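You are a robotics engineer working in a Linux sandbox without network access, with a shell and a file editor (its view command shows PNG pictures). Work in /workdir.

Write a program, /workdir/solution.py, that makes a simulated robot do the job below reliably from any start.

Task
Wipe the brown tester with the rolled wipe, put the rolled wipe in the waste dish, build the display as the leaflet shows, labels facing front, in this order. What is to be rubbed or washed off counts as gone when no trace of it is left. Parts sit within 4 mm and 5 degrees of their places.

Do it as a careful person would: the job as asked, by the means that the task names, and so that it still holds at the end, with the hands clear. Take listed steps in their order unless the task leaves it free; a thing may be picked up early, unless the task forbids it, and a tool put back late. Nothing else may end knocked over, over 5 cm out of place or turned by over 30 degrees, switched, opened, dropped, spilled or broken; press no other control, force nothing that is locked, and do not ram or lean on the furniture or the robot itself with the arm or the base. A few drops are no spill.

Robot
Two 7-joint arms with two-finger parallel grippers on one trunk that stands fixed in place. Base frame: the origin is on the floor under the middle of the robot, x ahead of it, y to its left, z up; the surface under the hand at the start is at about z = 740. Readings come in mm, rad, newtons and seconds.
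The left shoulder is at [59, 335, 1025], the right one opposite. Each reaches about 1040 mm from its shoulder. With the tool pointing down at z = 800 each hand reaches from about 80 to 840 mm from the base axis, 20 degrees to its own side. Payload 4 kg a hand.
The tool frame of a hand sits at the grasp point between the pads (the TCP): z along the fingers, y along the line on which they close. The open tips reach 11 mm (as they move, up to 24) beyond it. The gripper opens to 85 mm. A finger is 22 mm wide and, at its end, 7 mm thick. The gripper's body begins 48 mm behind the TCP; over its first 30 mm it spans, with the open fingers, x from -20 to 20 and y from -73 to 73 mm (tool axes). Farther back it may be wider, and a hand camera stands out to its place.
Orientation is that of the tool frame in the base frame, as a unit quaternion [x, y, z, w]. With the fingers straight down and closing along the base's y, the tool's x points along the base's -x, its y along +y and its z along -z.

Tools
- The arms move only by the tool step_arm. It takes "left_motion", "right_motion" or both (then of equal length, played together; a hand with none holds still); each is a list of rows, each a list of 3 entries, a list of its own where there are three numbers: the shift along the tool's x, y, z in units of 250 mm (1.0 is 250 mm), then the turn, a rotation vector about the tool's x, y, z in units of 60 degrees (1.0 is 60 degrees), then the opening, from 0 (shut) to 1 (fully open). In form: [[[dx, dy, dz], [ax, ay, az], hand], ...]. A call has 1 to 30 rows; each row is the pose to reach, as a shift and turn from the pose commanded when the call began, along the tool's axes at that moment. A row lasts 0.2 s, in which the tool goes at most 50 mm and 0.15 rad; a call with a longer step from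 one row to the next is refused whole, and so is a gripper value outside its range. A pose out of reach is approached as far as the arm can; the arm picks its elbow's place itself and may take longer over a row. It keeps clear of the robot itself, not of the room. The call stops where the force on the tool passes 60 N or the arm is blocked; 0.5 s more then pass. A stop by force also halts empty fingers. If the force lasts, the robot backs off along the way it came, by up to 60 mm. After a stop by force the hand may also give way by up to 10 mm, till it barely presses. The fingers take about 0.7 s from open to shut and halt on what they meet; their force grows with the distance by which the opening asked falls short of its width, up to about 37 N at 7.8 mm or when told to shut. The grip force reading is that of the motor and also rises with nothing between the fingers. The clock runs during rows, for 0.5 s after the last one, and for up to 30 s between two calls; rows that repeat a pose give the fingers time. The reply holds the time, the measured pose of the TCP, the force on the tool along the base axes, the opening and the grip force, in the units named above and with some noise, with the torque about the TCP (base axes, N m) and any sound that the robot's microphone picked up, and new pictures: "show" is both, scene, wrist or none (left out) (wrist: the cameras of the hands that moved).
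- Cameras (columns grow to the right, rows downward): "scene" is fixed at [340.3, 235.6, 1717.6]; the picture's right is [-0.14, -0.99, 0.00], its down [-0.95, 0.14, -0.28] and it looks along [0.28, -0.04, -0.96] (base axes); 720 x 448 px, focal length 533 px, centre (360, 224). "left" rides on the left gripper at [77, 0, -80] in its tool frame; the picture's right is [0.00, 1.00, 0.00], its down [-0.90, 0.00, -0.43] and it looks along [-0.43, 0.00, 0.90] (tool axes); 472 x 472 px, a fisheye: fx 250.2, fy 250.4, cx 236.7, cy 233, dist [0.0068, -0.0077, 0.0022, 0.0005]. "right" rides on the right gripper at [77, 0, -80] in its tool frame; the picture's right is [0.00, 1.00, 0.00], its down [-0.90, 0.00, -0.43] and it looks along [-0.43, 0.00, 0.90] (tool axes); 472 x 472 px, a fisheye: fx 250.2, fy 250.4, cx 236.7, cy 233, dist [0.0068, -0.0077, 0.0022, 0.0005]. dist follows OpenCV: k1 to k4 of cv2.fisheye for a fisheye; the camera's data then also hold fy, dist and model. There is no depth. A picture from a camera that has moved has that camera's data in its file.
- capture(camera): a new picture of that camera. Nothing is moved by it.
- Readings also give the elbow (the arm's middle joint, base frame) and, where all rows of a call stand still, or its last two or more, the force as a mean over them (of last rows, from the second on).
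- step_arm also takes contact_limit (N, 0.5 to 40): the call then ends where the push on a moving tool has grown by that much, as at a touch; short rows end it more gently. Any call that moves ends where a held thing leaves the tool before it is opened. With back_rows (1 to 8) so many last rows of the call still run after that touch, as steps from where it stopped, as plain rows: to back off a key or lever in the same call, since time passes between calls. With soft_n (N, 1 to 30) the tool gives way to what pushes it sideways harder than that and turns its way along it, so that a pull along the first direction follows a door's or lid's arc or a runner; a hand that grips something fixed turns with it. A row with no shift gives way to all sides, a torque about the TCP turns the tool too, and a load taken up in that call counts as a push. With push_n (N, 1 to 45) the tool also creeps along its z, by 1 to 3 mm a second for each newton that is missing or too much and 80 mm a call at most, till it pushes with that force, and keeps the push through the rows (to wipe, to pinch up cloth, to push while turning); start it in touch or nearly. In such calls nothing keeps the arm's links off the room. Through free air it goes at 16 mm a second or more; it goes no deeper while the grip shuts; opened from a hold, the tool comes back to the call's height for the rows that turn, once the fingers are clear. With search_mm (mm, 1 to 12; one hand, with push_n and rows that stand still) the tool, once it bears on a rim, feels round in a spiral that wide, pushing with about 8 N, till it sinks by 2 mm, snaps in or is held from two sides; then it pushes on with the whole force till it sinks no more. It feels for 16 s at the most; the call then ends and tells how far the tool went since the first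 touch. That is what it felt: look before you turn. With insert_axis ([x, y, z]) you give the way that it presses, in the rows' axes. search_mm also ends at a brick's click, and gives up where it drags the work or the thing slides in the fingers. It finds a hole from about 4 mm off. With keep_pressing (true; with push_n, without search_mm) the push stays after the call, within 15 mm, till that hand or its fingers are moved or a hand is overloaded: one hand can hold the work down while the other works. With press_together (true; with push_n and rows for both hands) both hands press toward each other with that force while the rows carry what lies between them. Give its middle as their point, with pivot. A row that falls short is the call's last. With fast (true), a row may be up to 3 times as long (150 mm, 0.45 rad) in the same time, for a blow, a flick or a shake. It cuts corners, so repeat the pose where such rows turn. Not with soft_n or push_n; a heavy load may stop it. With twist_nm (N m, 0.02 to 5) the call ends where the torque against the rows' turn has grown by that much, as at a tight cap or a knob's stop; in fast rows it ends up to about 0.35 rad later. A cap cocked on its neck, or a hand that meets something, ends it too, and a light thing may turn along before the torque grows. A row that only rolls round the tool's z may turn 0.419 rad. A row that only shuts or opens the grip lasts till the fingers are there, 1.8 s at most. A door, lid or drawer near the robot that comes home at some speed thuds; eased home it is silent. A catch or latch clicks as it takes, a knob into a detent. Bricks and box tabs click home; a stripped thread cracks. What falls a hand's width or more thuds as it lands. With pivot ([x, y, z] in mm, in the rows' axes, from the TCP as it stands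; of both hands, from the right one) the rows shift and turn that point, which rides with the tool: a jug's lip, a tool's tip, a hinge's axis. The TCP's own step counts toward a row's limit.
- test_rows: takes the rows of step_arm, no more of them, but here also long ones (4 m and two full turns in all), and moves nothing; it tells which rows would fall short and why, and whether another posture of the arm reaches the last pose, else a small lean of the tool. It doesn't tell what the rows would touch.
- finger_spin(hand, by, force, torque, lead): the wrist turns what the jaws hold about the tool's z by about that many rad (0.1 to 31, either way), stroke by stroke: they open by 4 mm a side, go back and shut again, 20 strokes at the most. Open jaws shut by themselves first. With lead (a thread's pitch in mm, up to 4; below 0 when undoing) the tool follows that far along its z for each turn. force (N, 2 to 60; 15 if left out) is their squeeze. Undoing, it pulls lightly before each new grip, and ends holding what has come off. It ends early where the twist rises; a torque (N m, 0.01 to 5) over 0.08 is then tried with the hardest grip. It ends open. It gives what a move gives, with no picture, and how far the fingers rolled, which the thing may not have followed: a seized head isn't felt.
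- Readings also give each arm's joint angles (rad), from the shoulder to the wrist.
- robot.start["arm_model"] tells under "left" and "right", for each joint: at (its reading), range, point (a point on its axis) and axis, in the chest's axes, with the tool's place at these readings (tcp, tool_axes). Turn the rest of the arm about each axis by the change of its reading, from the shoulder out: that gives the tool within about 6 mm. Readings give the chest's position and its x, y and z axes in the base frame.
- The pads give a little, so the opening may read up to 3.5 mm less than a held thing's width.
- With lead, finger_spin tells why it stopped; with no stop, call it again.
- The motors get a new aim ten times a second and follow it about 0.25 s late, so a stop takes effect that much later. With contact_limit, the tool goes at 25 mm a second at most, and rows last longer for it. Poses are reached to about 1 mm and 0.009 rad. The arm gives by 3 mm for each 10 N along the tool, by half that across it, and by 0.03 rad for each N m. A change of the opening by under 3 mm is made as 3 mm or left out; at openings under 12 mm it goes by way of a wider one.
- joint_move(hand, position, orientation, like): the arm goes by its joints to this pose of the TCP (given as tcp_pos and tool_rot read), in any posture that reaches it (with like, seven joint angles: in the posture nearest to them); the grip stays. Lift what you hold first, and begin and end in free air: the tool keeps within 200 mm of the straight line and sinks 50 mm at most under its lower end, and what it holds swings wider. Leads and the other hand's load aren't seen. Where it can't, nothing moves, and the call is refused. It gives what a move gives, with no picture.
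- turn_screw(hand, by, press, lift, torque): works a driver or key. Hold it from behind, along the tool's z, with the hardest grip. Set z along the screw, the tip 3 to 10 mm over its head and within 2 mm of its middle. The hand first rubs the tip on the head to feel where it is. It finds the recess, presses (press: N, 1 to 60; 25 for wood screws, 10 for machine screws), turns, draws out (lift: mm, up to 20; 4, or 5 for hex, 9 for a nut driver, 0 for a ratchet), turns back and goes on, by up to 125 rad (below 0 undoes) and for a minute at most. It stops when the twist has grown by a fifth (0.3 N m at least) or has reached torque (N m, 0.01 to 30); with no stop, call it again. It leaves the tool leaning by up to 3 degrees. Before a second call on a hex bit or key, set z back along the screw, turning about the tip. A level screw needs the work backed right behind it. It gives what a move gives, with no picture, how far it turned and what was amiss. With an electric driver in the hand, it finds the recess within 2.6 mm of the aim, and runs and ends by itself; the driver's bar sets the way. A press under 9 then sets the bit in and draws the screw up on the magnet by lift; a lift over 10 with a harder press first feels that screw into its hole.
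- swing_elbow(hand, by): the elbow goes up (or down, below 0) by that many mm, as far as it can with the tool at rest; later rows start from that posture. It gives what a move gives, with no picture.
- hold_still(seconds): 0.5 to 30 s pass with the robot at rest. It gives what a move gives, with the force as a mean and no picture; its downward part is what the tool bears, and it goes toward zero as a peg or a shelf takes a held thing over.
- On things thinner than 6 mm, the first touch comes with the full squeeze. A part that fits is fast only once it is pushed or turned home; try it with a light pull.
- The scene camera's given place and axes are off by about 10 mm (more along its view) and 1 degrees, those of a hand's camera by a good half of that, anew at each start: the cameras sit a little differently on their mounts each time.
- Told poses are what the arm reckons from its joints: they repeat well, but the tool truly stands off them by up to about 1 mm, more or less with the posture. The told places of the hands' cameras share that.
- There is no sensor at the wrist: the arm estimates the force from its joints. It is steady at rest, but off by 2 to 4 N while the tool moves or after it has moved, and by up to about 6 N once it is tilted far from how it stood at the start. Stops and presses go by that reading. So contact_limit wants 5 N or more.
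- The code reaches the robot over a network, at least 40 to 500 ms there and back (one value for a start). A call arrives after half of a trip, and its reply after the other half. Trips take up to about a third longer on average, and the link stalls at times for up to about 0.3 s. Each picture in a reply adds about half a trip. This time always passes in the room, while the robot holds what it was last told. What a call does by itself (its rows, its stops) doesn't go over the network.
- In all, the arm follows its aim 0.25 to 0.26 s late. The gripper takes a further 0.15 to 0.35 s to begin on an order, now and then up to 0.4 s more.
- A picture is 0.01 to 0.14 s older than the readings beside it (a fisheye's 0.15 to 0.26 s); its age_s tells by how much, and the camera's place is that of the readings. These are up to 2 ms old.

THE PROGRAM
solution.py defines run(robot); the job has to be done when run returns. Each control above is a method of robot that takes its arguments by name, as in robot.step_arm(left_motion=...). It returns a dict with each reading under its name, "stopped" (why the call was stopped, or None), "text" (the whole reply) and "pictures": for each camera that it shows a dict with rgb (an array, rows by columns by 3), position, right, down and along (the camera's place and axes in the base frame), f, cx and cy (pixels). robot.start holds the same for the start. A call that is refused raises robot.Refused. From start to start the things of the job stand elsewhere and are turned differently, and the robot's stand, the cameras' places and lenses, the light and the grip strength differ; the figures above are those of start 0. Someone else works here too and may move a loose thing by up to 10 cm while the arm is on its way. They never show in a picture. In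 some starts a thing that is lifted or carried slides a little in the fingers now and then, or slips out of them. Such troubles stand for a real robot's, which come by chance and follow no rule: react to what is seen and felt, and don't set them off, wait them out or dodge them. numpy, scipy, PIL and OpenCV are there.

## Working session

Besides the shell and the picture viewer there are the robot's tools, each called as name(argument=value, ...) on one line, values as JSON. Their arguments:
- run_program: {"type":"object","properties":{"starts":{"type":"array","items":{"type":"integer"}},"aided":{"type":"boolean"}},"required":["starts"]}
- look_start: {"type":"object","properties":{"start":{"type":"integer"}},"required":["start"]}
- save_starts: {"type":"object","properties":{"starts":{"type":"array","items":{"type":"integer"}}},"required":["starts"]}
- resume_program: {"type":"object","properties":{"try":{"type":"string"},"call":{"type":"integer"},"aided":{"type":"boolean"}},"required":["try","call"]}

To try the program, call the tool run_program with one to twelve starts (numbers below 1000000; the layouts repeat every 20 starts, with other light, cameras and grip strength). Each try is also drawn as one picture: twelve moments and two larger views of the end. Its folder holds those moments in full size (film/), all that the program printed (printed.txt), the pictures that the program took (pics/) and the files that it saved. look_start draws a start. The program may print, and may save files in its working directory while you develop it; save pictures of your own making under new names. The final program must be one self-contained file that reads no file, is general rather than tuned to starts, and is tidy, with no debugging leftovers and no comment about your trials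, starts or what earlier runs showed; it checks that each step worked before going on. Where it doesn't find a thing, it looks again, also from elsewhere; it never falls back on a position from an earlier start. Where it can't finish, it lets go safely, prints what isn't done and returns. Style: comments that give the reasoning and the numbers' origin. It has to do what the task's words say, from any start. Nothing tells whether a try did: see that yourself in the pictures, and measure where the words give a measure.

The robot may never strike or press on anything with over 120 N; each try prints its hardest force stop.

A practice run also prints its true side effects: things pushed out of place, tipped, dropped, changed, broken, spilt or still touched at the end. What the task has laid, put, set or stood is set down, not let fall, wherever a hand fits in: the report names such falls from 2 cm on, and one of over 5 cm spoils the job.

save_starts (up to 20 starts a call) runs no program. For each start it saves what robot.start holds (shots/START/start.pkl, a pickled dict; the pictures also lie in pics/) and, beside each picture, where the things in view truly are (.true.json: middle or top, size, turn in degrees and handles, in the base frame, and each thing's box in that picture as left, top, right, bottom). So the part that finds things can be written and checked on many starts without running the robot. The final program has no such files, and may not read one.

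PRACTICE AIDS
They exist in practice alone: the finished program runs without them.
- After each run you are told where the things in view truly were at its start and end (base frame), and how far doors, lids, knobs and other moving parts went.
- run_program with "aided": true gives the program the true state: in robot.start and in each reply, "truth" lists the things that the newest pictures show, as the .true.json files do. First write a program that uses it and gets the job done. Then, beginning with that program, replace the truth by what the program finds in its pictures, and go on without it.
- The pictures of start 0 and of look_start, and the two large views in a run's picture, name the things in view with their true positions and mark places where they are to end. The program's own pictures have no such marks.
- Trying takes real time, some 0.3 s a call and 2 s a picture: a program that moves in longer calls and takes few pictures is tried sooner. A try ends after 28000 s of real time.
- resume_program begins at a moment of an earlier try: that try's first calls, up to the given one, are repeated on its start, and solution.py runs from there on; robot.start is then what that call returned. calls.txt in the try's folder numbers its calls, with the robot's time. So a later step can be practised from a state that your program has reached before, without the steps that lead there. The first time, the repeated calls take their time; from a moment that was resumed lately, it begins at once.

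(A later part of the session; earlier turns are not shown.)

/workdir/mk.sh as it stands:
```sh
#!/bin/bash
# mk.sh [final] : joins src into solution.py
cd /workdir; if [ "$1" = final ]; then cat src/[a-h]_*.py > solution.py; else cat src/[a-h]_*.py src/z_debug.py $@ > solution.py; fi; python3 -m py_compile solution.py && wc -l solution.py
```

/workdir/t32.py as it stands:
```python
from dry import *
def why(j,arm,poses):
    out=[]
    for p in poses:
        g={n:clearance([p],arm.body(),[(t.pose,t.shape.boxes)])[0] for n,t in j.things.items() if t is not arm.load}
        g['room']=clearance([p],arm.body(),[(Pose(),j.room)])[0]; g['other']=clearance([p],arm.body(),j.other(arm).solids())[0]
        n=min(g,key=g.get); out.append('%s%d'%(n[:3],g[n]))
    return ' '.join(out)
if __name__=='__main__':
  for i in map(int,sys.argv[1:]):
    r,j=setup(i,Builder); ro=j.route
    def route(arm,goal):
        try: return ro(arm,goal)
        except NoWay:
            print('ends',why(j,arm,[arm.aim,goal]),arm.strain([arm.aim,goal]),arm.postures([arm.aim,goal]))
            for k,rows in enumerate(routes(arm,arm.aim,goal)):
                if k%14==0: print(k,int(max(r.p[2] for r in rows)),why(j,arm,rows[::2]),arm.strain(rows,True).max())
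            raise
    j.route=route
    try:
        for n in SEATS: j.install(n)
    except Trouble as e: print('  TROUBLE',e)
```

View /workdir/v/a.png

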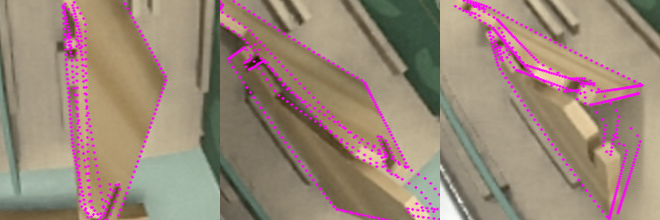

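```bash
cd /workdir; cat src/a_geometry.py src/g_wipe.py
```

```text
"""Wipes the brown tester, throws the wipe away and builds the leaflet's display.

The things are found by fitting their shapes to the hand cameras' pictures. Each part
is looked at before it is gripped, again in the fingers, and once more where it stands.
A step that goes wrong raises Trouble, upon which the robot looks round and tries again.
"""

import contextlib
import functools
import itertools

import cv2
import numpy as np
from scipy import ndimage
from scipy.optimize import least_squares
from scipy.spatial.transform import Rotation

# ---------------------------------------------------------------------------
# Geometry. Lengths are in mm, angles in degrees unless named otherwise.
# ---------------------------------------------------------------------------

X, Y, Z = np.eye(3)
FLAT = X + Y  # multiplying by this drops a vector's height


def unit(v):
    return v / (np.linalg.norm(v, axis=-1, keepdims=True) + 1e-12)


def turn(axis, degrees):
    return spin(np.radians(degrees) * np.asarray(axis, float))


def spin(rotation_vector):
    return Rotation.from_rotvec(rotation_vector).as_matrix()


def rotation_vector(matrix):
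    return Rotation.from_matrix(matrix).as_rotvec()


def azimuth(v):
    return np.degrees(np.arctan2(v[..., 1], v[..., 0]))


def wrap(degrees, period=360):
    return (degrees + period / 2) % period - period / 2


class Pose:
    """A rigid frame: origin p, and axes as the columns of R."""

    def __init__(self, p=(0, 0, 0), R=np.eye(3)):
        self.p, self.R = np.array(p, float), R

    def __mul__(self, other):
        return Pose(self.at(other.p), self.R @ other.R)

    def __add__(self, shift):
        return Pose(self.p + shift, self.R)

    def inverse(self):
        return Pose(-self.p @ self.R, self.R.T)

    def at(self, points):
        return np.asarray(points, float) @ self.R.T + self.p

    def local(self, points):
        return (np.asarray(points, float) - self.p) @ self.R

    def nudged(self, d):
        """Shifted by d[:3] and turned by d[3:] (rad), both in its own axes."""
        return self * Pose(d[:3], spin(d[3:]))

    def offset(self, other):
        """The nudge that leads from this pose to the other."""
        return np.r_[self.local(other.p), rotation_vector(self.R.T @ other.R)]

    def turned(self, R, about=None):
        about = self.p if about is None else about
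        return Pose(about + R @ (self.p - about), R @ self.R)

    def toward(self, other, share):
        return self.nudged(self.offset(other) * share)

    @property
    def yaw(self):
        return azimuth(self.R[:, 0])

    @property
    def tilt(self):
        return np.degrees(np.arccos(np.clip(self.R[2, 2], -1, 1)))


def standing(x, y, z, yaw):
    return Pose((x, y, z), turn(Z, yaw))


def box(x, y, z):
    """A box from three ranges; a single number r stands for -r to r."""
    return np.array([(-r, r) if np.isscalar(r) else r for r in (x, y, z)], float).T


def level_grid(x, y, z):
    """Points a mm apart, from -x to x and from -y to y, at height z."""
    return np.stack(np.broadcast_arrays(np.arange(-x, x + 1)[:, None], np.arange(-y, y + 1), z), -1)


def in_sight(eye, points, solids):
    """Which points no solid hides from the eye. A solid is a pose with its boxes."""
    free = np.ones(len(points), bool)
    for pose, boxes in solids:
        origin = pose.local(eye)
        ray = pose.local(points) - origin + 1e-9
        for low, high in boxes:
            a, b = (low - origin) / ray, (high - origin) / ray
            enter, leave = np.minimum(a, b).max(-1), np.maximum(a, b).min(-1)
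            free &= (enter > leave) | (enter < 0) | (enter > 1)
    return free


def blocks(solids):
    """The solids' boxes as arrays of middles, of axes (as rows) and of half sizes."""
    found = [(pose.at((low + high) / 2), pose.R.T, (high - low) / 2) for pose, boxes in solids for low, high in boxes]
    return map(np.array, zip(*found))


def clearance(poses, body, solids, enough=40):
    """For each pose, how near the body (solids that ride on the pose) comes to the other solids.

    Two boxes are at least as far apart as their shadows on any line. The lines
    tried are those of the separating axis theorem, so no thin plate is missed.
    """
    (middles, axes, halves), (centres, other_axes, other_halves) = blocks(body), blocks(solids)
    turns = np.array([pose.R.T for pose in poses])
    middles, axes = np.array([pose.p for pose in poses])[:, None] + middles @ turns, axes @ turns[:, None]
    arms, other_arms = axes * halves[..., None], other_axes * other_halves[..., None]
    extent = np.abs(arms).sum(-2)[:, :, None] + np.abs(other_arms).sum(-2)
    n, a, b = (np.abs(middles[:, :, None] - centres) < extent + enough).all(-1).nonzero()
    u, v = axes[n, a], other_axes[b]
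    lines = np.concatenate([u, v, unit(np.cross(u[:, :, None], v[:, None])).reshape(-1, 9, 3)], 1)
    vectors = np.concatenate([(middles[n, a] - centres[b])[:, None], arms[n, a], other_arms[b]], 1)
    shadows = np.abs(lines @ vectors.transpose(0, 2, 1))
    gaps = np.full(len(poses), float(enough))
    np.minimum.at(gaps, n, (shadows[..., 0] - shadows[..., 1:].sum(-1)).max(1))
    return gaps


# ---------------------------------------------------------------------------
# Wiping. The right hand holds the brown tester, the left one the wipe.
# ---------------------------------------------------------------------------

# The tool in the axes of the spot that it rubs (z into the surface). It leans by 30 degrees,
# so that the corner of the fingertips, which the wipe covers, follows the tester's curves.
RUBBING = Pose(-turn(Y, 30) @ FINGERTIP, turn(Y, 30))
# For the lid the tester is held across its middle, nearly level so that the camera is clear of
# the left hand. For the sides it is held by its rounded top.
LID_GRIPS = [Grip(68 * Z, tool_axes(yaw, 78), SHORT.width(72, yaw), 20) for yaw in (90, 270)]
CAP_GRIPS = [Grip(104 * Z, tool_axes(yaw, 0), 53.5, 20, wobble=1.5) for yaw in (90, 270)]
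SPINS = (-90, 0, 90, 180)  # narrow and wide sides in turn, within the last joint's range


def blueness(colours, percent=50):
    return np.percentile(np.log(colours[..., 2] / colours[..., 0]), percent)


class Station:
    """A place on the strip of table to wipe at. The left hand works from the side of `bearing`."""

    def __init__(self, y, bearing):
        self.upright = standing(STRIP_X - 3, y, TABLE, bearing - 90)
        self.seats = [Seat(self.upright * standing(0, 0, 0, yaw)) for yaw in (0, 180)]
        # Leaning by 50 degrees toward the right hand, the tester offers its side to the left one.
        self.lean = self.upright.R @ turn(X, 50) @ turn(Z, -12)
        self.inward = self.lean @ turn(X, 90)
        self.waiting = self.on_lid(self.upright, -70) + 170 * Y
        self.watching = Pose(self.upright.p + 13 * Z, self.inward) * Pose((-100, 55, -90))

    @staticmethod
    def on_lid(tester, depth, across=0):
        """The left tool, leaning toward its own side, with its fingertips `depth` under the lid's top."""
        return Pose(tester.at((across, 0, SHORT.height - depth)), turn(Z, -90) @ DOWN) * RUBBING

    def holder(self, spin, hold):
        """The right tool, spun about its axis, such that the edge of the tester's foot rests on the table.

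        Pressed on, the tester would swing between the fingers; the table stops that.
        """
        R = self.lean @ turn(Z, spin + 90) @ DOWN
        foot = self.upright.p - (SHORT.skin @ (R @ hold.R)[2]).min() * Z
        return Pose(foot - R @ hold.p, R)

    def on_side(self, tester, z, depth):
        """The left tool, with its fingertips `depth` under the tester's skin at height z."""
        inward = self.inward[:, 2]
        radius = (SHORT.surface(max(z, 4), np.arange(0, 360, 5)) * FLAT @ (inward @ tester.R)).max()
        return Pose(tester.at((0, 0, z)) + (depth - radius) * inward, self.inward) * RUBBING


class Wiper(Builder):
    """Wipes the brown tester's lid and its four sides, and throws the wipe away."""

    station = None

    def station_cost(self, station):
        """Both arms work most easily near y = 120; what counts more is room for the hands and the tester."""
        hold = CAP_GRIPS[0].hold
        holders = [station.holder(spin, hold) for spin in range(0, 360, 45)]
        rubbers = [station.on_side(holders[0] * hold, z, 0) for z in (0, 95)]
        solids = self.solids(skip=[self.things["brown"], self.left.load])
        gaps = [clearance(poses, body, solids) for poses, body in (
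            ([station.upright * LID_GRIPS[0].pose, *holders], [(Pose(), hand_boxes(70) + WRIST_BOXES)]),
            ([station.waiting, station.watching, *rubbers], [(Pose(), hand_boxes(4) + WRIST_BOXES)]),
            ([station.upright], [(Pose(), SHORT.boxes)]))]
        return abs(station.upright.p[1] - 120) / 50 + (np.maximum(1 - np.concatenate(gaps) / 25, 0) ** 2).sum() * 4

    def stand_at_station(self):
        """Brings the brown tester to a station unless it stands at one."""
        brown = self.things["brown"]
        if self.station and not self.holder(brown):
            offsets = np.abs([seat.pose.offset(brown.pose) for seat in self.station.seats])
            if (offsets < (6, 6, 3, 0.1, 0.1, 0.15)).all(1).any():
                return
        middle = self.things["base"].pose.p[1]
        stations = [Station(middle + shift, bearing) for shift in range(-100, 101, 20) for bearing in (52, 45, 59)]
        self.station = min(stations, key=self.station_cost)
        if not brown.has_fallen and not self.holder(brown):
            self.settle_label(brown)
        self.carry(brown, self.station.seats)

    def take_wipe(self):
        wipe, grips = self.things["wipe"], grips_for(WIPE)
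        if not self.left.load:
            costs = self.pick_costs(self.left, wipe, grips)
            if np.isinf(costs.min()):
                raise Trouble("the left hand can't get at the wipe")
            self.pick(self.left, wipe, grips[costs.argmin()], 60)
            self.left.hold = grips[0].hold  # it is limp, and hangs alike from every pinch

    def hover(self, grips):
        """Brings the right hand over the tester, for that grip which has the camera toward the left hand."""
        brown = self.things["brown"]
        grip = max(grips, key=lambda grip: (brown.pose * grip.pose).R[:, 0] @ self.station.upright.R[:, 1])
        tool, self.right.opening = brown.pose * grip.pose + 60 * Z, grip.opening
        self.lean_into(self.right, tool, tool.p)
        return grip

    def hold_tester(self, grips):
        """With the wipe in the left hand, the right one takes hold of the tester at its station."""
        self.stand_at_station()
        self.take_wipe()
        self.travel(self.left, self.station.waiting)
        self.grasp(self.right, self.things["brown"], self.hover(grips))

    def touch(self, tool_at):
        """The depth at which the wipe bears on the tester; `tool_at` gives the left tool for a depth."""
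        for _ in range(2):
            self.move(self.left, tool_at(-10), 15)
            touched = self.move(self.left, tool_at(12), 2, contact_limit=7)
            depth = (self.left.pose.at(FINGERTIP) - tool_at(0).at(FINGERTIP)) @ (tool_at(1).p - tool_at(0).p)
            if touched and depth > -6:
                return depth
        raise Trouble("the wipe doesn't meet the tester where it should")

    def rub_lid(self, press):
        """Strokes across the lid, `press` mm deeper than the first touch."""
        left, brown = self.left, self.things["brown"]
        self.hold_tester(LID_GRIPS)
        above = Station.on_lid(brown.pose, -50)
        self.move(left, above)
        depth = self.touch(lambda depth: Station.on_lid(brown.pose, depth)) + press
        # The arm lags by a row, so each end of a stroke is given twice.
        strokes = [Station.on_lid(brown.pose, depth, across) for across in (20, 20, -20, -20) * 6 + (0,)]
        self.play({left: strokes + chain([strokes[-1], above, self.station.waiting])})
        self.release(self.right)

    def lid_is_clean(self):
        """Dust is matt. The highlights of a clean lid are 15 % brighter than the rest, those of a dusty one 7 %."""
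        brown = self.things["brown"]
        self.hover(CAP_GRIPS)
        view = self.snap(self.right)
        if not self.refit(brown, [view]):
            raise Moved(brown)
        points = level_grid(20, 11, SHORT.height - 1)
        points = points[np.linalg.norm(points[..., :2] / (20, 11), axis=-1) < 1]
        brightness = view.colours(view.project(brown.pose.at(points))).mean(-1)
        return np.percentile(brightness, 98) > 1.11 * np.median(brightness)

    def wipe_lid(self):
        for press in (0.5, 1.5):
            self.rub_lid(press)
            if self.lid_is_clean():
                return
        self.doubts.append("dust may be left on the brown tester's lid")

    def watch(self, spin):
        """The colours of the side that is up, by height (mm) and angle.

        The picture of a narrow side also tells how the tester sits in the fingers.
        """
        view = self.snap(self.left)
        pose = self.gauge(self.right, [view])
        if spin % 180:
            self.right.hold = self.right.pose.inverse() * pose
        middle = 90 * round(azimuth(pose.local(view.camera.p)) / 90)
        points = SHORT.surface(np.arange(100)[:, None], middle + np.arange(-30, 31, 3))
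        return view.colours(view.project(pose.at(points))) + 1

    def side_is_clean(self, spin, white):
        """Dust turns the brown grey all over, a highlight only in places, so the brownest fifth of a band counts.

        In blueness that is 0.6 or more under the label's white when it is clean, and 0.5 at most when it is dusty.
        """
        colours = self.watch(spin)
        label = 4 + np.diff(np.median(colours[4:19, :, 1], 1)).argmax()  # the height at which the label begins
        bands = ((8, 22), (30, 48), (56, 72), (82, 88)) if spin % 180 else ((label - 3, label - 1), (81, 87))
        return all(blueness(colours[low:high], 20) < white - 0.55 for low, high in bands)

    def rub_side(self, spin, press):
        """Strokes along one side, `press` mm deeper than the first touch."""
        left, right, station = self.left, self.right, self.station
        if spin % 180 == 0:  # between the table and the wipe the tester swings back into line with the fingers
            right.hold = right.hold.turned(turn(Y, np.degrees(np.arcsin(right.hold.R[0, 2]))), PINCH)
        holder = station.holder(spin, right.hold)
        tester = holder * right.hold
        self.play({right: straight(right.aim, holder, 8), left: straight(left.aim, station.on_side(tester, 30, -35))})
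        depth = self.touch(lambda depth: station.on_side(tester, 30, depth)) + press
        top = 86 if spin % 180 else 95  # the right hand's fingers cover the narrow sides from z = 96 on
        self.play({left: [station.on_side(tester, z, depth) for z in (0, 0, 32, 64, top, top, 64, 32) * 6]})
        if spin % 180:
            # Under the fingers there is no room for a stroke, so the tester is rolled under the wipe.
            angles = (0, 0) + (15, 30, 10, -10, -30, -15, 0) * 5
            holders = [holder * Pose(R=turn(Z, angle)) + 4 * Z for angle in angles]  # its foot clear of the table
            rubbers = [station.on_side(pose * right.hold, top, depth) for pose in holders]
            self.play({right: holders, left: [station.on_side(tester, 64, depth), *rubbers[1:]]})
        self.play({left: chain([left.aim, station.on_side(tester, 60, -35), station.watching])})
        self.lift(right, 20)

    def roll_to(self, spin, now):
        """Rolls the lifted tester from one spin to another; a row that only rolls may turn by 24 degrees."""
        angles = np.linspace(0, now - spin, abs(now - spin) // 22 + 2)
        self.play({self.right: [self.right.aim * Pose(R=turn(Z, angle)) for angle in angles[1:]]})

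    def wipe_sides(self):
        left, right = self.arms
        self.hold_tester(CAP_GRIPS)
        self.lift(right, 30)
        tool = self.station.holder(0, right.hold) + 25 * Z
        self.lean_into(right, tool, (tool * right.hold).p)
        self.travel(left, self.station.watching)
        white = blueness(self.watch(0)[20:32])  # the label's plain lower part
        for before, spin in zip((0, *SPINS), SPINS):
            self.roll_to(spin, before)
            if spin % 180:
                self.watch(spin)
            for press in (1.5, 2.5, 3.5):
                self.rub_side(spin, press)
                if self.side_is_clean(spin, white):
                    break
            else:
                self.doubts.append("dust may be left on a side of the brown tester")
        self.roll_to(0, SPINS[-1])
        self.move(right, self.station.holder(0, right.hold))

    def dish_is_filled(self, bearing):
        """The wipe's creases show: the log brightness changes by 0.028 a mm or more, on the bare floor by 0.015."""
        dish = self.things["dish"]
        view = self.look(self.left, dish, dish.pose.at(DISH.edges[0]), bearing, 70, 230)
        brightness = np.log(view.colours(view.project(dish.pose.at(level_grid(60, 20, 8)))).mean(-1) + 10)
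        return np.hypot(*np.gradient(cv2.GaussianBlur(brightness, (0, 0), 1.5))).mean() > 0.021

    def discard_wipe(self):
        left, dish, wipe = self.left, self.things["dish"], self.things["wipe"]
        self.take_wipe()
        if not self.refit(dish, [self.look(left, dish, dish.pose.at(DISH.edges[0]), 180, 65, 300)]):
            raise Moved(dish)
        seat, grips = Seat(dish.pose + 5 * Z, hover=(0, 0, 80)), grips_for(WIPE)
        grip = grips[self.grip_costs(left, dish, seat, grips).argmin()]
        self.travel(left, seat.pose * grip.backed(80))
        self.move(left, seat.pose * grip.pose, 20)
        left.hold, wipe.pose = grip.hold, seat.pose
        self.release(left, 18)  # opened any wider, the fingers would wedge in the dish
        with contextlib.suppress(NoWay):
            if self.dish_is_filled(180) or self.dish_is_filled(120):
                return
        if self.relocate(wipe, self.look_around(left, wipe, dish.pose.p), 200, [wipe]):
            raise Trouble("the wipe fell beside the dish")
        self.doubts.append("the wipe was not seen in the dish")

    def put_aside(self):
        """The clean tester waits on the tray, with its label to the front."""
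        brown, front = self.things["brown"], self.things["base"].pose.yaw
        if self.right.load:
            self.park(self.left)
            self.lift(self.right, 25)
            self.carry(brown, [min(self.stops(brown), key=lambda stop: abs(wrap(stop.pose.yaw - front)) / 60
                                   + 2 * (stop.pose.p[2] == TABLE)
                                   + self.grip_costs(self.right, brown, stop, [self.right.grip])[0])])
```

```bash
cd /workdir; cat src/d_motion.py
```

```text
# ---------------------------------------------------------------------------
# Motion. Link lengths, shoulders and joint limits are those of arm_model.
# ---------------------------------------------------------------------------

UPPER_ARM, FOREARM, HAND_LENGTH = 420.8, 314.4, 309.5
FULL_STRETCH = UPPER_ARM + FOREARM - 6
JOINT_LIMITS = np.array([3.054, 2.199, 3.054, 2.53, 3.054, 2.042, 3.054])
CAMERA_AT = np.array([77.0, 0, -80])
DOWN = np.diag([1.0, -1, -1])  # fingers down, camera on the +x side
STRIP_X = 510  # on the strip of table between its edge and the base
# The table, the leaflet, which leans away from x = 835 on, and the robot's own chest.
ROOM = [box((460, 1300), 1000, (0, TABLE)), box((830, 900), 1000, (0, 790)), box((890, 1300), 1000, (0, 950)),
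        box(100, 400, (0, 1100))]


class Trouble(Exception):
    """A step went wrong in a way that another try may mend."""


class NoWay(Trouble):
    """No free way leads an arm to a pose."""

    def __init__(self, arm, point):
        super().__init__(f"the {arm.name} arm has no free way to {point.round()}")
        self.arm = arm


class Moved(Trouble):
    """A thing is not where it was."""

    def __init__(self, thing, words="is not where it was"):
        super().__init__(f"the {thing.name} {words}")
        self.thing = thing


class Dropped(Moved):
    """A thing has slipped out of the fingers."""


class NoGrip(Moved):
    """No grip gets at a thing as it now is."""

    def __init__(self, thing):
        super().__init__(thing, "can't be gripped")


class Thing:
    """Something on the table. `spread` is how freely it stands (see Fit)."""

    def __init__(self, name, shape, pose, spread, views=()):
        self.name, self.shape, self.pose, self.spread = name, shape, pose, spread
        self.views = list(views)  # the pictures that show it where it now is
        self.least_support = 0.32  # one close picture gives 0.4 to 0.8 on the thing, under 0.3 beside it
        self.facing = 0  # for a tester: the evidence that its label is on its -y side
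        self.home = standing(*pose.p, pose.yaw)  # where it was found
        self.colours = None  # a plate's, or those of a tester's body and of its cap

    @property
    def has_fallen(self):
        return self.pose.tilt > 10


class Arm:
    """One arm. All poses are in a frame common to both: as told, plus `bias`."""

    def __init__(self, name, readings):
        self.name, self.side = name, 1 if name == "left" else -1
        self.shoulder = np.array([60, 335.4 * self.side, 1024.7])
        self.bias = np.zeros(3)
        self.load = self.hold = self.grip = None  # the thing in the fingers, its pose in tool axes, the grip
        self.read(readings)
        self.aim, self.opening = self.pose, 85

    def read(self, reply):
        def own(reading):
            return np.array(reply[f"{self.name}_{reading}"], float)

        self.pose = Pose(own("tcp_pos") + self.bias, Rotation.from_quat(own("tool_rot")).as_matrix())
        self.joints, self.elbow, self.gap = own("joint angles"), own("elbow"), float(own("opening"))
        self.force = own("ft_force")
        if self.load:
            self.load.pose = self.pose * self.hold

    def motion(self, offsets):
        """Rows for step_arm, in its units of 250 mm, 60 degrees and the full opening."""
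        return {f"{self.name}_motion": [[(d[:3] / 250).tolist(), (d[3:] / np.radians(60)).tolist(),
                                         float(self.opening / 85)] for d in offsets]}

    def solids(self):
        """The hand with the wrist, the forearm and the upper arm."""
        found = [(self.pose, hand_boxes(self.gap) + WRIST_BOXES)]
        for end in (self.pose.at((0, 0, -HAND_LENGTH)), self.shoulder):
            along = Rotation.align_vectors([end - self.elbow], [Z])[0].as_matrix()
            found.append((Pose(self.elbow, along), [box(55, 55, (-50, np.linalg.norm(end - self.elbow) + 45))]))
        return found

    def body(self):
        """The hand and its load, as solids in tool axes."""
        if self.load:
            return [(Pose(), hand_boxes(self.gap) + WRIST_BOXES), (self.hold, self.load.shape.boxes)]
        return [(Pose(), hand_boxes(self.opening) + WRIST_BOXES)]

    def outward(self, point):
        return unit((point - self.shoulder) * FLAT)

    def leaning(self, point, camera_turn, lean):
        """Fingers down at a point, with the wrist leaning back toward the shoulder."""
        outward = self.outward(point)
        return turn(np.cross(outward, Z), lean) @ turn(Z, azimuth(outward) + camera_turn) @ DOWN

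    def resting(self, x, outward, z):
        """An easy pose on the arm's own side."""
        point = np.array([x, outward * self.side, z], float)
        return Pose(point, self.leaning(point, 60 * self.side, 0))

    def stretch(self, pose):
        return np.linalg.norm(pose.p - HAND_LENGTH * pose.R[:, 2] - self.shoulder)

    def within_reach(self, pose):
        """The pose, leaned back about its TCP as far as the arm's length asks."""
        for _ in range(30):
            excess = self.stretch(pose) - FULL_STRETCH
            if excess < 0.3:
                break
            pose = pose.turned(turn(unit(np.cross(self.shoulder - pose.p, pose.R[:, 2])), excess / 5.4))
        return pose

    def links(self, poses, swivel=33):
        """The axes of upper arm and forearm for each pose. The robot holds its elbow about 33 degrees outward."""
        reach = np.array([pose.at((0, 0, -HAND_LENGTH)) for pose in poses]) - self.shoulder
        length, ahead = np.linalg.norm(reach, axis=1, keepdims=True), unit(reach)
        up = unit(Z - ahead[:, 2:] * ahead)
        out = np.cos(np.radians(swivel)) * up + self.side * np.sin(np.radians(swivel)) * np.cross(up, ahead)
        cosine = np.minimum((UPPER_ARM ** 2 - FOREARM ** 2 + length ** 2) / (2 * length * UPPER_ARM), 0.9999)
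        upper = cosine * ahead + np.sqrt(1 - cosine ** 2) * out
        fore = unit(reach - UPPER_ARM * upper)
        hinge = unit(np.cross(upper, fore))
        return [np.stack([np.cross(hinge, link), hinge, link], 2) for link in (upper, fore)]

    def postures(self, poses):
        """Joint angles for each pose: shoulder and wrist are both z-y-z Euler joints."""
        def euler(M):
            return [np.arctan2(M[:, 1, 2], M[:, 0, 2]), np.arccos(np.clip(M[:, 2, 2], -1, 1)),
                    np.arctan2(M[:, 2, 1], -M[:, 2, 0])]

        upper, fore = self.links(poses)
        elbow = np.arccos((upper[:, :, 2] * fore[:, :, 2]).sum(1))
        wrist = fore.transpose(0, 2, 1) @ np.array([pose.R for pose in poses]) * (-1, -1, 1)
        angles = np.stack([*euler(upper), elbow, *euler(wrist)], 1)
        return angles * ((-1, 1, 1, 1, 1, 1, 1) if self.side > 0 else (1, 1, -1, 1, -1, 1, -1))

    def strain(self, poses, onward=False):
        """0 for an easy pose, growing toward the joints' ends, infinite beyond them.

        With `onward` the poses are a way that starts from the joints as they stand. A way
        may come nearer to the ends than a planned pose, so that such a pose can be reached.
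        """
        angles = self.postures(poses)
        if onward:
            angles = np.unwrap(np.vstack([self.joints, angles]), axis=0)[1:]
        room = np.column_stack([JOINT_LIMITS[3:] - np.abs(angles[:, 3:]), np.abs(angles[:, 5])])
        stretch = np.array([self.stretch(pose) for pose in poses])
        cost = (np.maximum(1 - room / (0.4, 0.8, 0.3, 0.9, 0.7), 0) ** 2).sum(1)
        cost += np.maximum(1 - (FULL_STRETCH - stretch) / 30, 0) ** 2
        least = np.array([0.06, 0.25, 0.08, 0.25, 0.18]) * (0.6 if onward else 1)
        return np.where((room > least).all(1) & (stretch < FULL_STRETCH + 0.5), cost, np.inf)


def straight(start, end, step=25, angle=0.14):
    """Rows from one pose to another; a row may go 50 mm and 0.15 rad at most."""
    d = start.offset(end)
    count = int(max(np.linalg.norm(d[:3]) / step, np.linalg.norm(d[3:]) / angle)) + 1
    return [start.toward(end, (k + 1) / count) for k in range(count)]


def chain(poses, step=25):
    return [row for a, b in zip(poses, poses[1:]) for row in straight(a, b, step)]


def lean_and_yaw(R):
    """Splits an orientation into the lean from straight down and the turn about the fingers."""
    lean = unit(np.cross(R[:, 2], Z)) * np.arccos(np.clip(-R[2, 2], -1, 1))
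    return lean, azimuth((spin(lean).T @ R)[:, 0])


def righting(pose, about):
    """Rows that turn a leaning tool about a point until its fingers are down."""
    return chain([pose.turned(spin(-lean_and_yaw(pose.R)[0] * k), about) for k in np.linspace(0, 1, 5)])


def length(points):
    """The distances along a line of points."""
    return np.r_[0, np.cumsum(np.linalg.norm(np.diff(points, axis=0), axis=1) + 1e-6)]


def tracks(arm, start, goal):
    """Ways across, seen from above: straight, or along a lane near the robot.

    A load stays well over the table, unless a lane nearer to the edge lets it keep low all the way.
    """
    (xa, ya, _), (xb, yb, _) = start.p, goal.p
    lanes = {SHORT: (600, 578, STRIP_X), RAIL: (600, 555)}.get(arm.load.shape, (600,)) if arm.load else (585, 500, 420)
    spans = [np.interp(span, (0, 1), (ya, yb)) for span in ((0, 1), (0.25, 1), (0.5, 1), (0, 0.5))]
    return [[(xa, ya), (xb, yb)]] + [[(xa, ya), (x, y1), (x, y2), (xb, yb)] for x in lanes for y1, y2 in spans]


def crossing(arm, start, goal, corners, upright=False):
    """Rows along some corners, in which the tool turns evenly from the start's orientation to the goal's.

    To keep a load `upright`, the tool's lean turns along with it.
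    """
    (lean_a, yaw_a), (lean_b, yaw_b) = lean_and_yaw(start.R), lean_and_yaw(goal.R)
    # The last joint can't pass the place where the camera faces the shoulder.
    roll = np.degrees(arm.joints[6] - arm.postures([goal])[0, 6]) * arm.side
    sweep = roll + wrap(yaw_b - yaw_a - roll)
    change = lean_b @ turn(Z, upright * sweep) - lean_a
    turning_rows, along = (abs(sweep) + np.degrees(np.linalg.norm(change))) / 7.5, length(corners)
    shares = np.linspace(0, 1, int(max(along[-1] / 25, turning_rows)) + 2)
    points = np.transpose([np.interp(shares * along[-1], along, column) for column in np.transpose(corners)])
    return [Pose(point, spin(turn(Z, upright * sweep * k) @ (lean_a + change * k)) @ turn(Z, yaw_a + sweep * k) @ DOWN)
            for point, k in zip(points, shares)]


class Mover:
    """Moves the arms among the things that are known so far."""

    def __init__(self, robot):
        self.robot = robot
        self.left, self.right = self.arms = Arm("left", robot.start), Arm("right", robot.start)
        self.things, self.room = {}, ROOM

    def other(self, arm):
        return self.right if arm is self.left else self.left

    def holder(self, thing):
        return next((arm for arm in self.arms if arm.load is thing), None)

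    def solids(self, arm=None, skip=()):
        """The things, and the arm other than `arm`, as solids."""
        found = [(thing.pose, thing.shape.boxes) for thing in self.things.values() if thing not in skip]
        return found + self.other(arm).solids() if arm else found

    def gaps(self, arm, poses):
        return clearance(poses, arm.body(), [(Pose(), self.room), *self.solids(arm, [arm.load])])

    def call(self, control, **arguments):
        reply = getattr(self.robot, control)(**arguments)
        for arm in self.arms:
            arm.read(reply)
        for arm in self.arms:
            if arm.load and arm.gap < arm.grip.width / 2:
                thing, arm.load = arm.load, None
                self.halt()
                raise Dropped(thing)
        return reply

    def halt(self):
        """Any stop makes both arms take their measured pose as the commanded one."""
        for arm in self.arms:
            arm.aim = arm.pose

    def play(self, paths, **options):
        """Plays rows of poses, one list for each arm. Returns whether a touch ended them."""
        count = max(map(len, paths.values()))
        paths = {arm: path + path[-1:] * (count - len(path)) for arm, path in paths.items()}
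        done = 0
        while done < count:
            offsets = {arm: np.array([arm.aim.offset(row) for row in path[done:done + 30]])
                       for arm, path in paths.items()}
            # A call's turn is kept under half a circle, where a rotation vector would flip.
            size = min(np.cumprod(np.linalg.norm(d[:, 3:], axis=1) < 2.9).sum() for d in offsets.values())
            motions = {key: rows for arm in paths for key, rows in arm.motion(offsets[arm][:size]).items()}
            reply = self.call("step_arm", **motions, **options)
            done += size
            short = [arm for arm, path in paths.items()
                     if (np.abs(path[done - 1].offset(arm.pose)) > (8, 8, 8, 0.1, 0.1, 0.1)).any()]
            for arm, path in paths.items():
                arm.aim = arm.pose if arm in short else path[done - 1]
            if reply["stopped"]:
                self.halt()
                if "as was asked" in reply["stopped"]:
                    return True
                if "left the tool" in reply["stopped"]:
                    self.call("hold_still", seconds=1.5)  # the fingers shut, which tells who lost the thing
                raise Trouble(reply["stopped"])
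            if short:
                raise NoWay(short[0], paths[short[0]][-1].p)
        return False

    def move(self, arm, pose, step=25, **options):
        return self.play({arm: straight(arm.aim, pose, step) + [pose]}, **options)

    def set_opening(self, arm, opening):
        arm.opening = opening
        self.play({arm: [arm.aim]})

    def settle(self, arm, pose, step=25):
        """Goes to a pose and works off most of the mm or so by which the arm misses it."""
        for _ in range(3):
            self.move(arm, pose, step)
            if np.linalg.norm(arm.pose.at([0, 0, 60]) - pose.at([0, 0, 60])) < 0.6:
                break
            arm.aim = arm.aim.toward(arm.pose, 0.6)

    def lift(self, arm, rise, way=Z):
        rows = straight(arm.aim, arm.aim + rise * way, 15)
        self.play({arm: chain([arm.aim, *map(arm.within_reach, rows)])})

    def lack(self, arm, rows, goal):
        """By what share each row lacks room. Near its two ends a way may be as tight as they are.

        A tester is to keep low. A plate may slide by the pads' length, so it comes down from straight above.
        """
        room, slope = {Oval: (20, 0.12), Plate: (28, 1)}.get(type(arm.load and arm.load.shape), (25, 0.12))
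        from_ends = np.array([[row.p - end.p for end in (arm.aim, goal)] for row in rows])
        from_ends = np.linalg.norm(from_ends, axis=2) * (np.linalg.norm(from_ends * FLAT, axis=2) > 1)
        wanted = np.minimum((self.gaps(arm, [arm.aim, goal]) + slope * from_ends).min(1), room)
        return np.maximum(wanted - self.gaps(arm, rows), 0) / np.maximum(wanted, 4)

    def low_ways(self, arm, goal):
        """Ways that keep a load as low as there is room, safest first: the nearer the table's edge, the lower."""
        low, high = sorted((arm.aim.p[2], goal.p[2]))
        levels, ways = np.arange(low, high + 210, 10)[::-1], []
        for track, upright in itertools.product(tracks(arm, arm.aim, goal), (True, False)):
            rows = crossing(arm, arm.aim, goal, np.insert(track, 2, 0, axis=1), upright)
            grid = [arm.within_reach(row + level * Z) for level in levels for row in rows]
            free = (self.lack(arm, grid, goal) < 0.05).reshape(len(levels), -1)
            heights = levels[np.maximum(free.cumprod(0).sum(0) - 1, 0)]
            heights[[0, -1]] = np.maximum(heights[[0, -1]], (arm.aim.p[2], goal.p[2]))
            rows = [row + height * Z for row, height in zip(rows, ndimage.maximum_filter1d(heights, 3))]
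            points = np.array([(row * arm.hold).p for row in (arm.aim, *rows, goal)])
            risk = np.abs(points[1:, 2] - TABLE) ** 3 / np.maximum(points[1:, 0] - 440, 30) ** 2
            ways.append((risk @ np.diff(length(points)) * (1 if upright else 1.5), rows))
        return [rows for _, rows in sorted(ways, key=lambda way: way[0])]

    def ways(self, arm, goal):
        """Ways to a goal, best first: low ones with a load; then straight; then up, across and down."""
        start = arm.aim
        if arm.load and arm.load.shape is not WIPE and np.linalg.norm(goal.p - start.p) > 60:
            yield from self.low_ways(arm, goal)
        plans = [np.insert(track, 2, max(start.p[2], goal.p[2]) + rise, axis=1)
                 for rise in (0, 25, 50, 80, 115, 155, 200) for track in tracks(arm, start, goal)]
        for plan in [[start.p, goal.p], *sorted(plans, key=lambda plan: length([start.p, *plan, goal.p])[-1])]:
            yield crossing(arm, start, goal, plan)

    def route(self, arm, goal):
        """The first way that has room enough and is easy on the joints, or else the least bad."""
        best, least = None, np.inf
        for rank, across in enumerate(self.ways(arm, goal)):
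            rows = chain([arm.within_reach(row) for row in [arm.aim, *chain([arm.aim, *across, goal], 26)]], 45)
            strain = arm.strain(rows, onward=True)
            strain = strain[np.isfinite(strain).argmax():]
            if np.isfinite(strain).all():
                lack = self.lack(arm, rows, goal).max()
                cost = lack + 0.25 * (strain.max() - strain[[0, -1]].max()) + 0.005 * rank
                if lack < 0.5 and cost < least:
                    best, least = rows, cost
            if least < 0.1 + 0.005 * (rank + 1):
                break
        if best is None:
            raise NoWay(arm, goal.p)
        return best

    def travel(self, arm, goal):
        if (np.abs(arm.aim.offset(goal)) < (4, 4, 4, 0.05, 0.05, 0.05)).all():
            self.move(arm, goal)
            return
        if arm.joints[5] < 0:  # `postures` doesn't hold for a wrist that is bent backward
            rows = righting(arm.aim, (arm.load or arm).pose.p)
            if clearance(rows, arm.body(), self.other(arm).solids()).min() < 15:
                self.park(self.other(arm))
            self.play({arm: rows})
        self.play({arm: self.route(arm, goal) + [goal]})

    def lean_into(self, arm, goal, about):
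        """Comes to a pose with the fingers down first, and then leaning about a point.

        With the elbow at its highest the wrist simply bends backward. From any
        other place the elbow would swing far out and end at its joints' limits.
        """
        rows = righting(goal, about)[::-1]
        self.travel(arm, rows[0])
        if len(rows) > 6:
            self.call("swing_elbow", hand=arm.name, by=300)
        self.play({arm: chain([*rows, goal])})

    def go_by_joints(self, arm, pose):
        """To a pose in free air, in the usual posture."""
        with contextlib.suppress(self.robot.Refused):
            self.call("joint_move", hand=arm.name, position=(pose.p - arm.bias).tolist(),
                      orientation=Rotation.from_matrix(pose.R).as_quat().tolist(),
                      like=arm.postures([pose])[0].tolist())
            arm.aim = pose

    def park(self, arm):
        """Out of the other arm's way, high over the table's front corner. Only the wipe is taken along."""
        if arm.load and arm.load.shape is not WIPE:
            return
        pose = arm.resting(560 if arm.load else 450, 520, 1010)
        if np.linalg.norm(arm.aim.p - pose.p) > 30:
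            self.travel(arm, pose)
        # The elbow drifts from move to move; here there is room to bring it back.
        if not arm.load and np.abs(arm.joints - arm.postures([pose])[0]).max() > 0.4:
            self.go_by_joints(arm, pose)

    def unwind(self, arm):
        """Frees an arm that finds no way on. At z = 1130 a swinging load clears all that is on the table."""
        pose = arm.resting(520, 300, 1130)
        with contextlib.suppress(NoWay):
            self.park(self.other(arm))
        rows = [arm.within_reach(row) for row in straight(arm.aim, arm.aim + (pose.p[2] - arm.aim.p[2]) * Z)]
        if self.gaps(arm, rows).min() > min(self.gaps(arm, [arm.aim])[0] - 2, 8):
            with contextlib.suppress(NoWay):
                self.play({arm: chain([arm.aim, *rows])})
        if arm.pose.p[2] > pose.p[2] - 60:
            self.go_by_joints(arm, pose)
```

```bash
cd /workdir; (timeout 550 python3 dryw.py 0 1 2 3 4 5 6 7 8 9 > /tmp/dw1.txt 2>&1 &) ; timeout 550 python3 dryw.py 10 11 12 13 14 15 16 17 18 19 > /tmp/dw2.txt 2>&1; sleep 15; cut -c1-150 /tmp/dw1.txt /tmp/dw2.txt
```

```text
0 bro:L0/0.0h50/0,x507 wi54/1.3 [y110 b59 c2.5]h48/0,x506 z748 y-90 | t 415 cloth 201 cpu 4 {}
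1 bro:L0/0.0h40/0,x507 wi30/0.4 [y110 b59 c2.5]h48/0,x506 z748 y-90 | t 425 cloth 202 cpu 3 {}
2 bro:R0/0.0h50/0,x507 wi42/0.7 [y120 b45 c2.5]h48/0,x506 z748 y-90 | t 406 cloth 202 cpu 5 {}
3 bro:R0/0.0h50/0,x507 wi30/0.7 [y120 b45 c2.5]h48/0,x506 z748 y-90 | t 406 cloth 202 cpu 4 {}
4 bro:R0/0.0h50/0,x507 wi42/0.7 [y100 b59 c2.7]h48/0,x506 z748 y-90 | t 398 cloth 202 cpu 4 {}
5 bro:L0/0.0h40/0,x507 wi42/0.7 [y120 b59 c2.3]h48/0,x506 z748 y-90 | t 415 cloth 202 cpu 4 {}
6 bro:R0/0.0h70/3,x507 wi30/0.6 [y80 b45 c3.3]h48/0,x506 z748 y-90 | t 396 cloth 202 cpu 4 {}
7 bro:R0/0.0h50/0,x507 wi30/0.6 [y80 b59 c3.1]h48/0,x506 z748 y-90 | t 410 cloth 203 cpu 3 {}
8 bro:R0/0.0h50/0,x507 wi30/0.6 [y100 b45 c2.9]h48/0,x506 z748 y-90 | t 409 cloth 202 cpu 3 {}
9 bro:R0/0.0h50/0,x507 wi42/0.7 [y120 b59 c2.3]h48/0,x506 z748 y-90 | t 404 cloth 203 cpu 3 {}
10 bro:L0/0.0h50/0,x507 wi30/0.4 [y120 b59 c2.3]h48/0,x506 z748 y-90 | t 426 cloth 202 cpu 4 {}
11 bro:R0/0.0h50/0,x507 wi30/0.6 [y110 b59 c2.5]h48/0,x506 z748 y-90 | t 405 cloth 203 cpu 4 {}
12 bro:R0/0.0h50/0,x507 wi30/0.7 [y110 b59 c2.5]h48/0,x506 z748 y-90 | t 407 cloth 202 cpu 4 {}
13 bro:L0/0.0h40/0,x507 wi30/0.4 [y110 b59 c2.5]h48/0,x506 z748 y-90 | t 426 cloth 202 cpu 4 {}
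14 bro:R0/0.0h50/0,x507 wi30/0.7 [y120 b59 c2.3]h48/0,x506 z748 y-90 | t 407 cloth 202 cpu 5 {}
15 bro:L0/0.0h40/0,x507 wi30/0.4 [y110 b59 c2.5]h48/0,x506 z748 y-90 | t 415 cloth 202 cpu 3 {}
16 bro:R0/0.0h50/0,x507 wi30/0.4 [y120 b59 c2.3]h48/0,x506 z748 y-90 | t 405 cloth 201 cpu 4 {}
17 bro:R0/0.0h50/0,x507 wi42/0.7 [y100 b59 c2.7]h48/0,x506 z748 y-90 | t 405 cloth 202 cpu 3 {}
18 bro:R0/0.0h50/0,x507 wi30/0.7 [y120 b59 c2.3]h48/0,x506 z748 y-90 | t 405 cloth 202 cpu 3 {}
19 bro:R0/0.0h50/0,x507 wi30/0.9 [y40 b59 c3.9]h48/0,x506 z748 y-90 | t 399 cloth 202 cpu 3 {}
```

```bash
cd /workdir; ./mk.sh final; awk 'length>120' solution.py | wc -l; grep -nE "open\(|pickle|_log|truth" solution.py | head; python3 -m pyflakes solution.py 2>&1 | head; cp solution.py final_040.py; cp -r src src_040
```

```text
2140 solution.py
0
python3.13: No module named pyflakes
```

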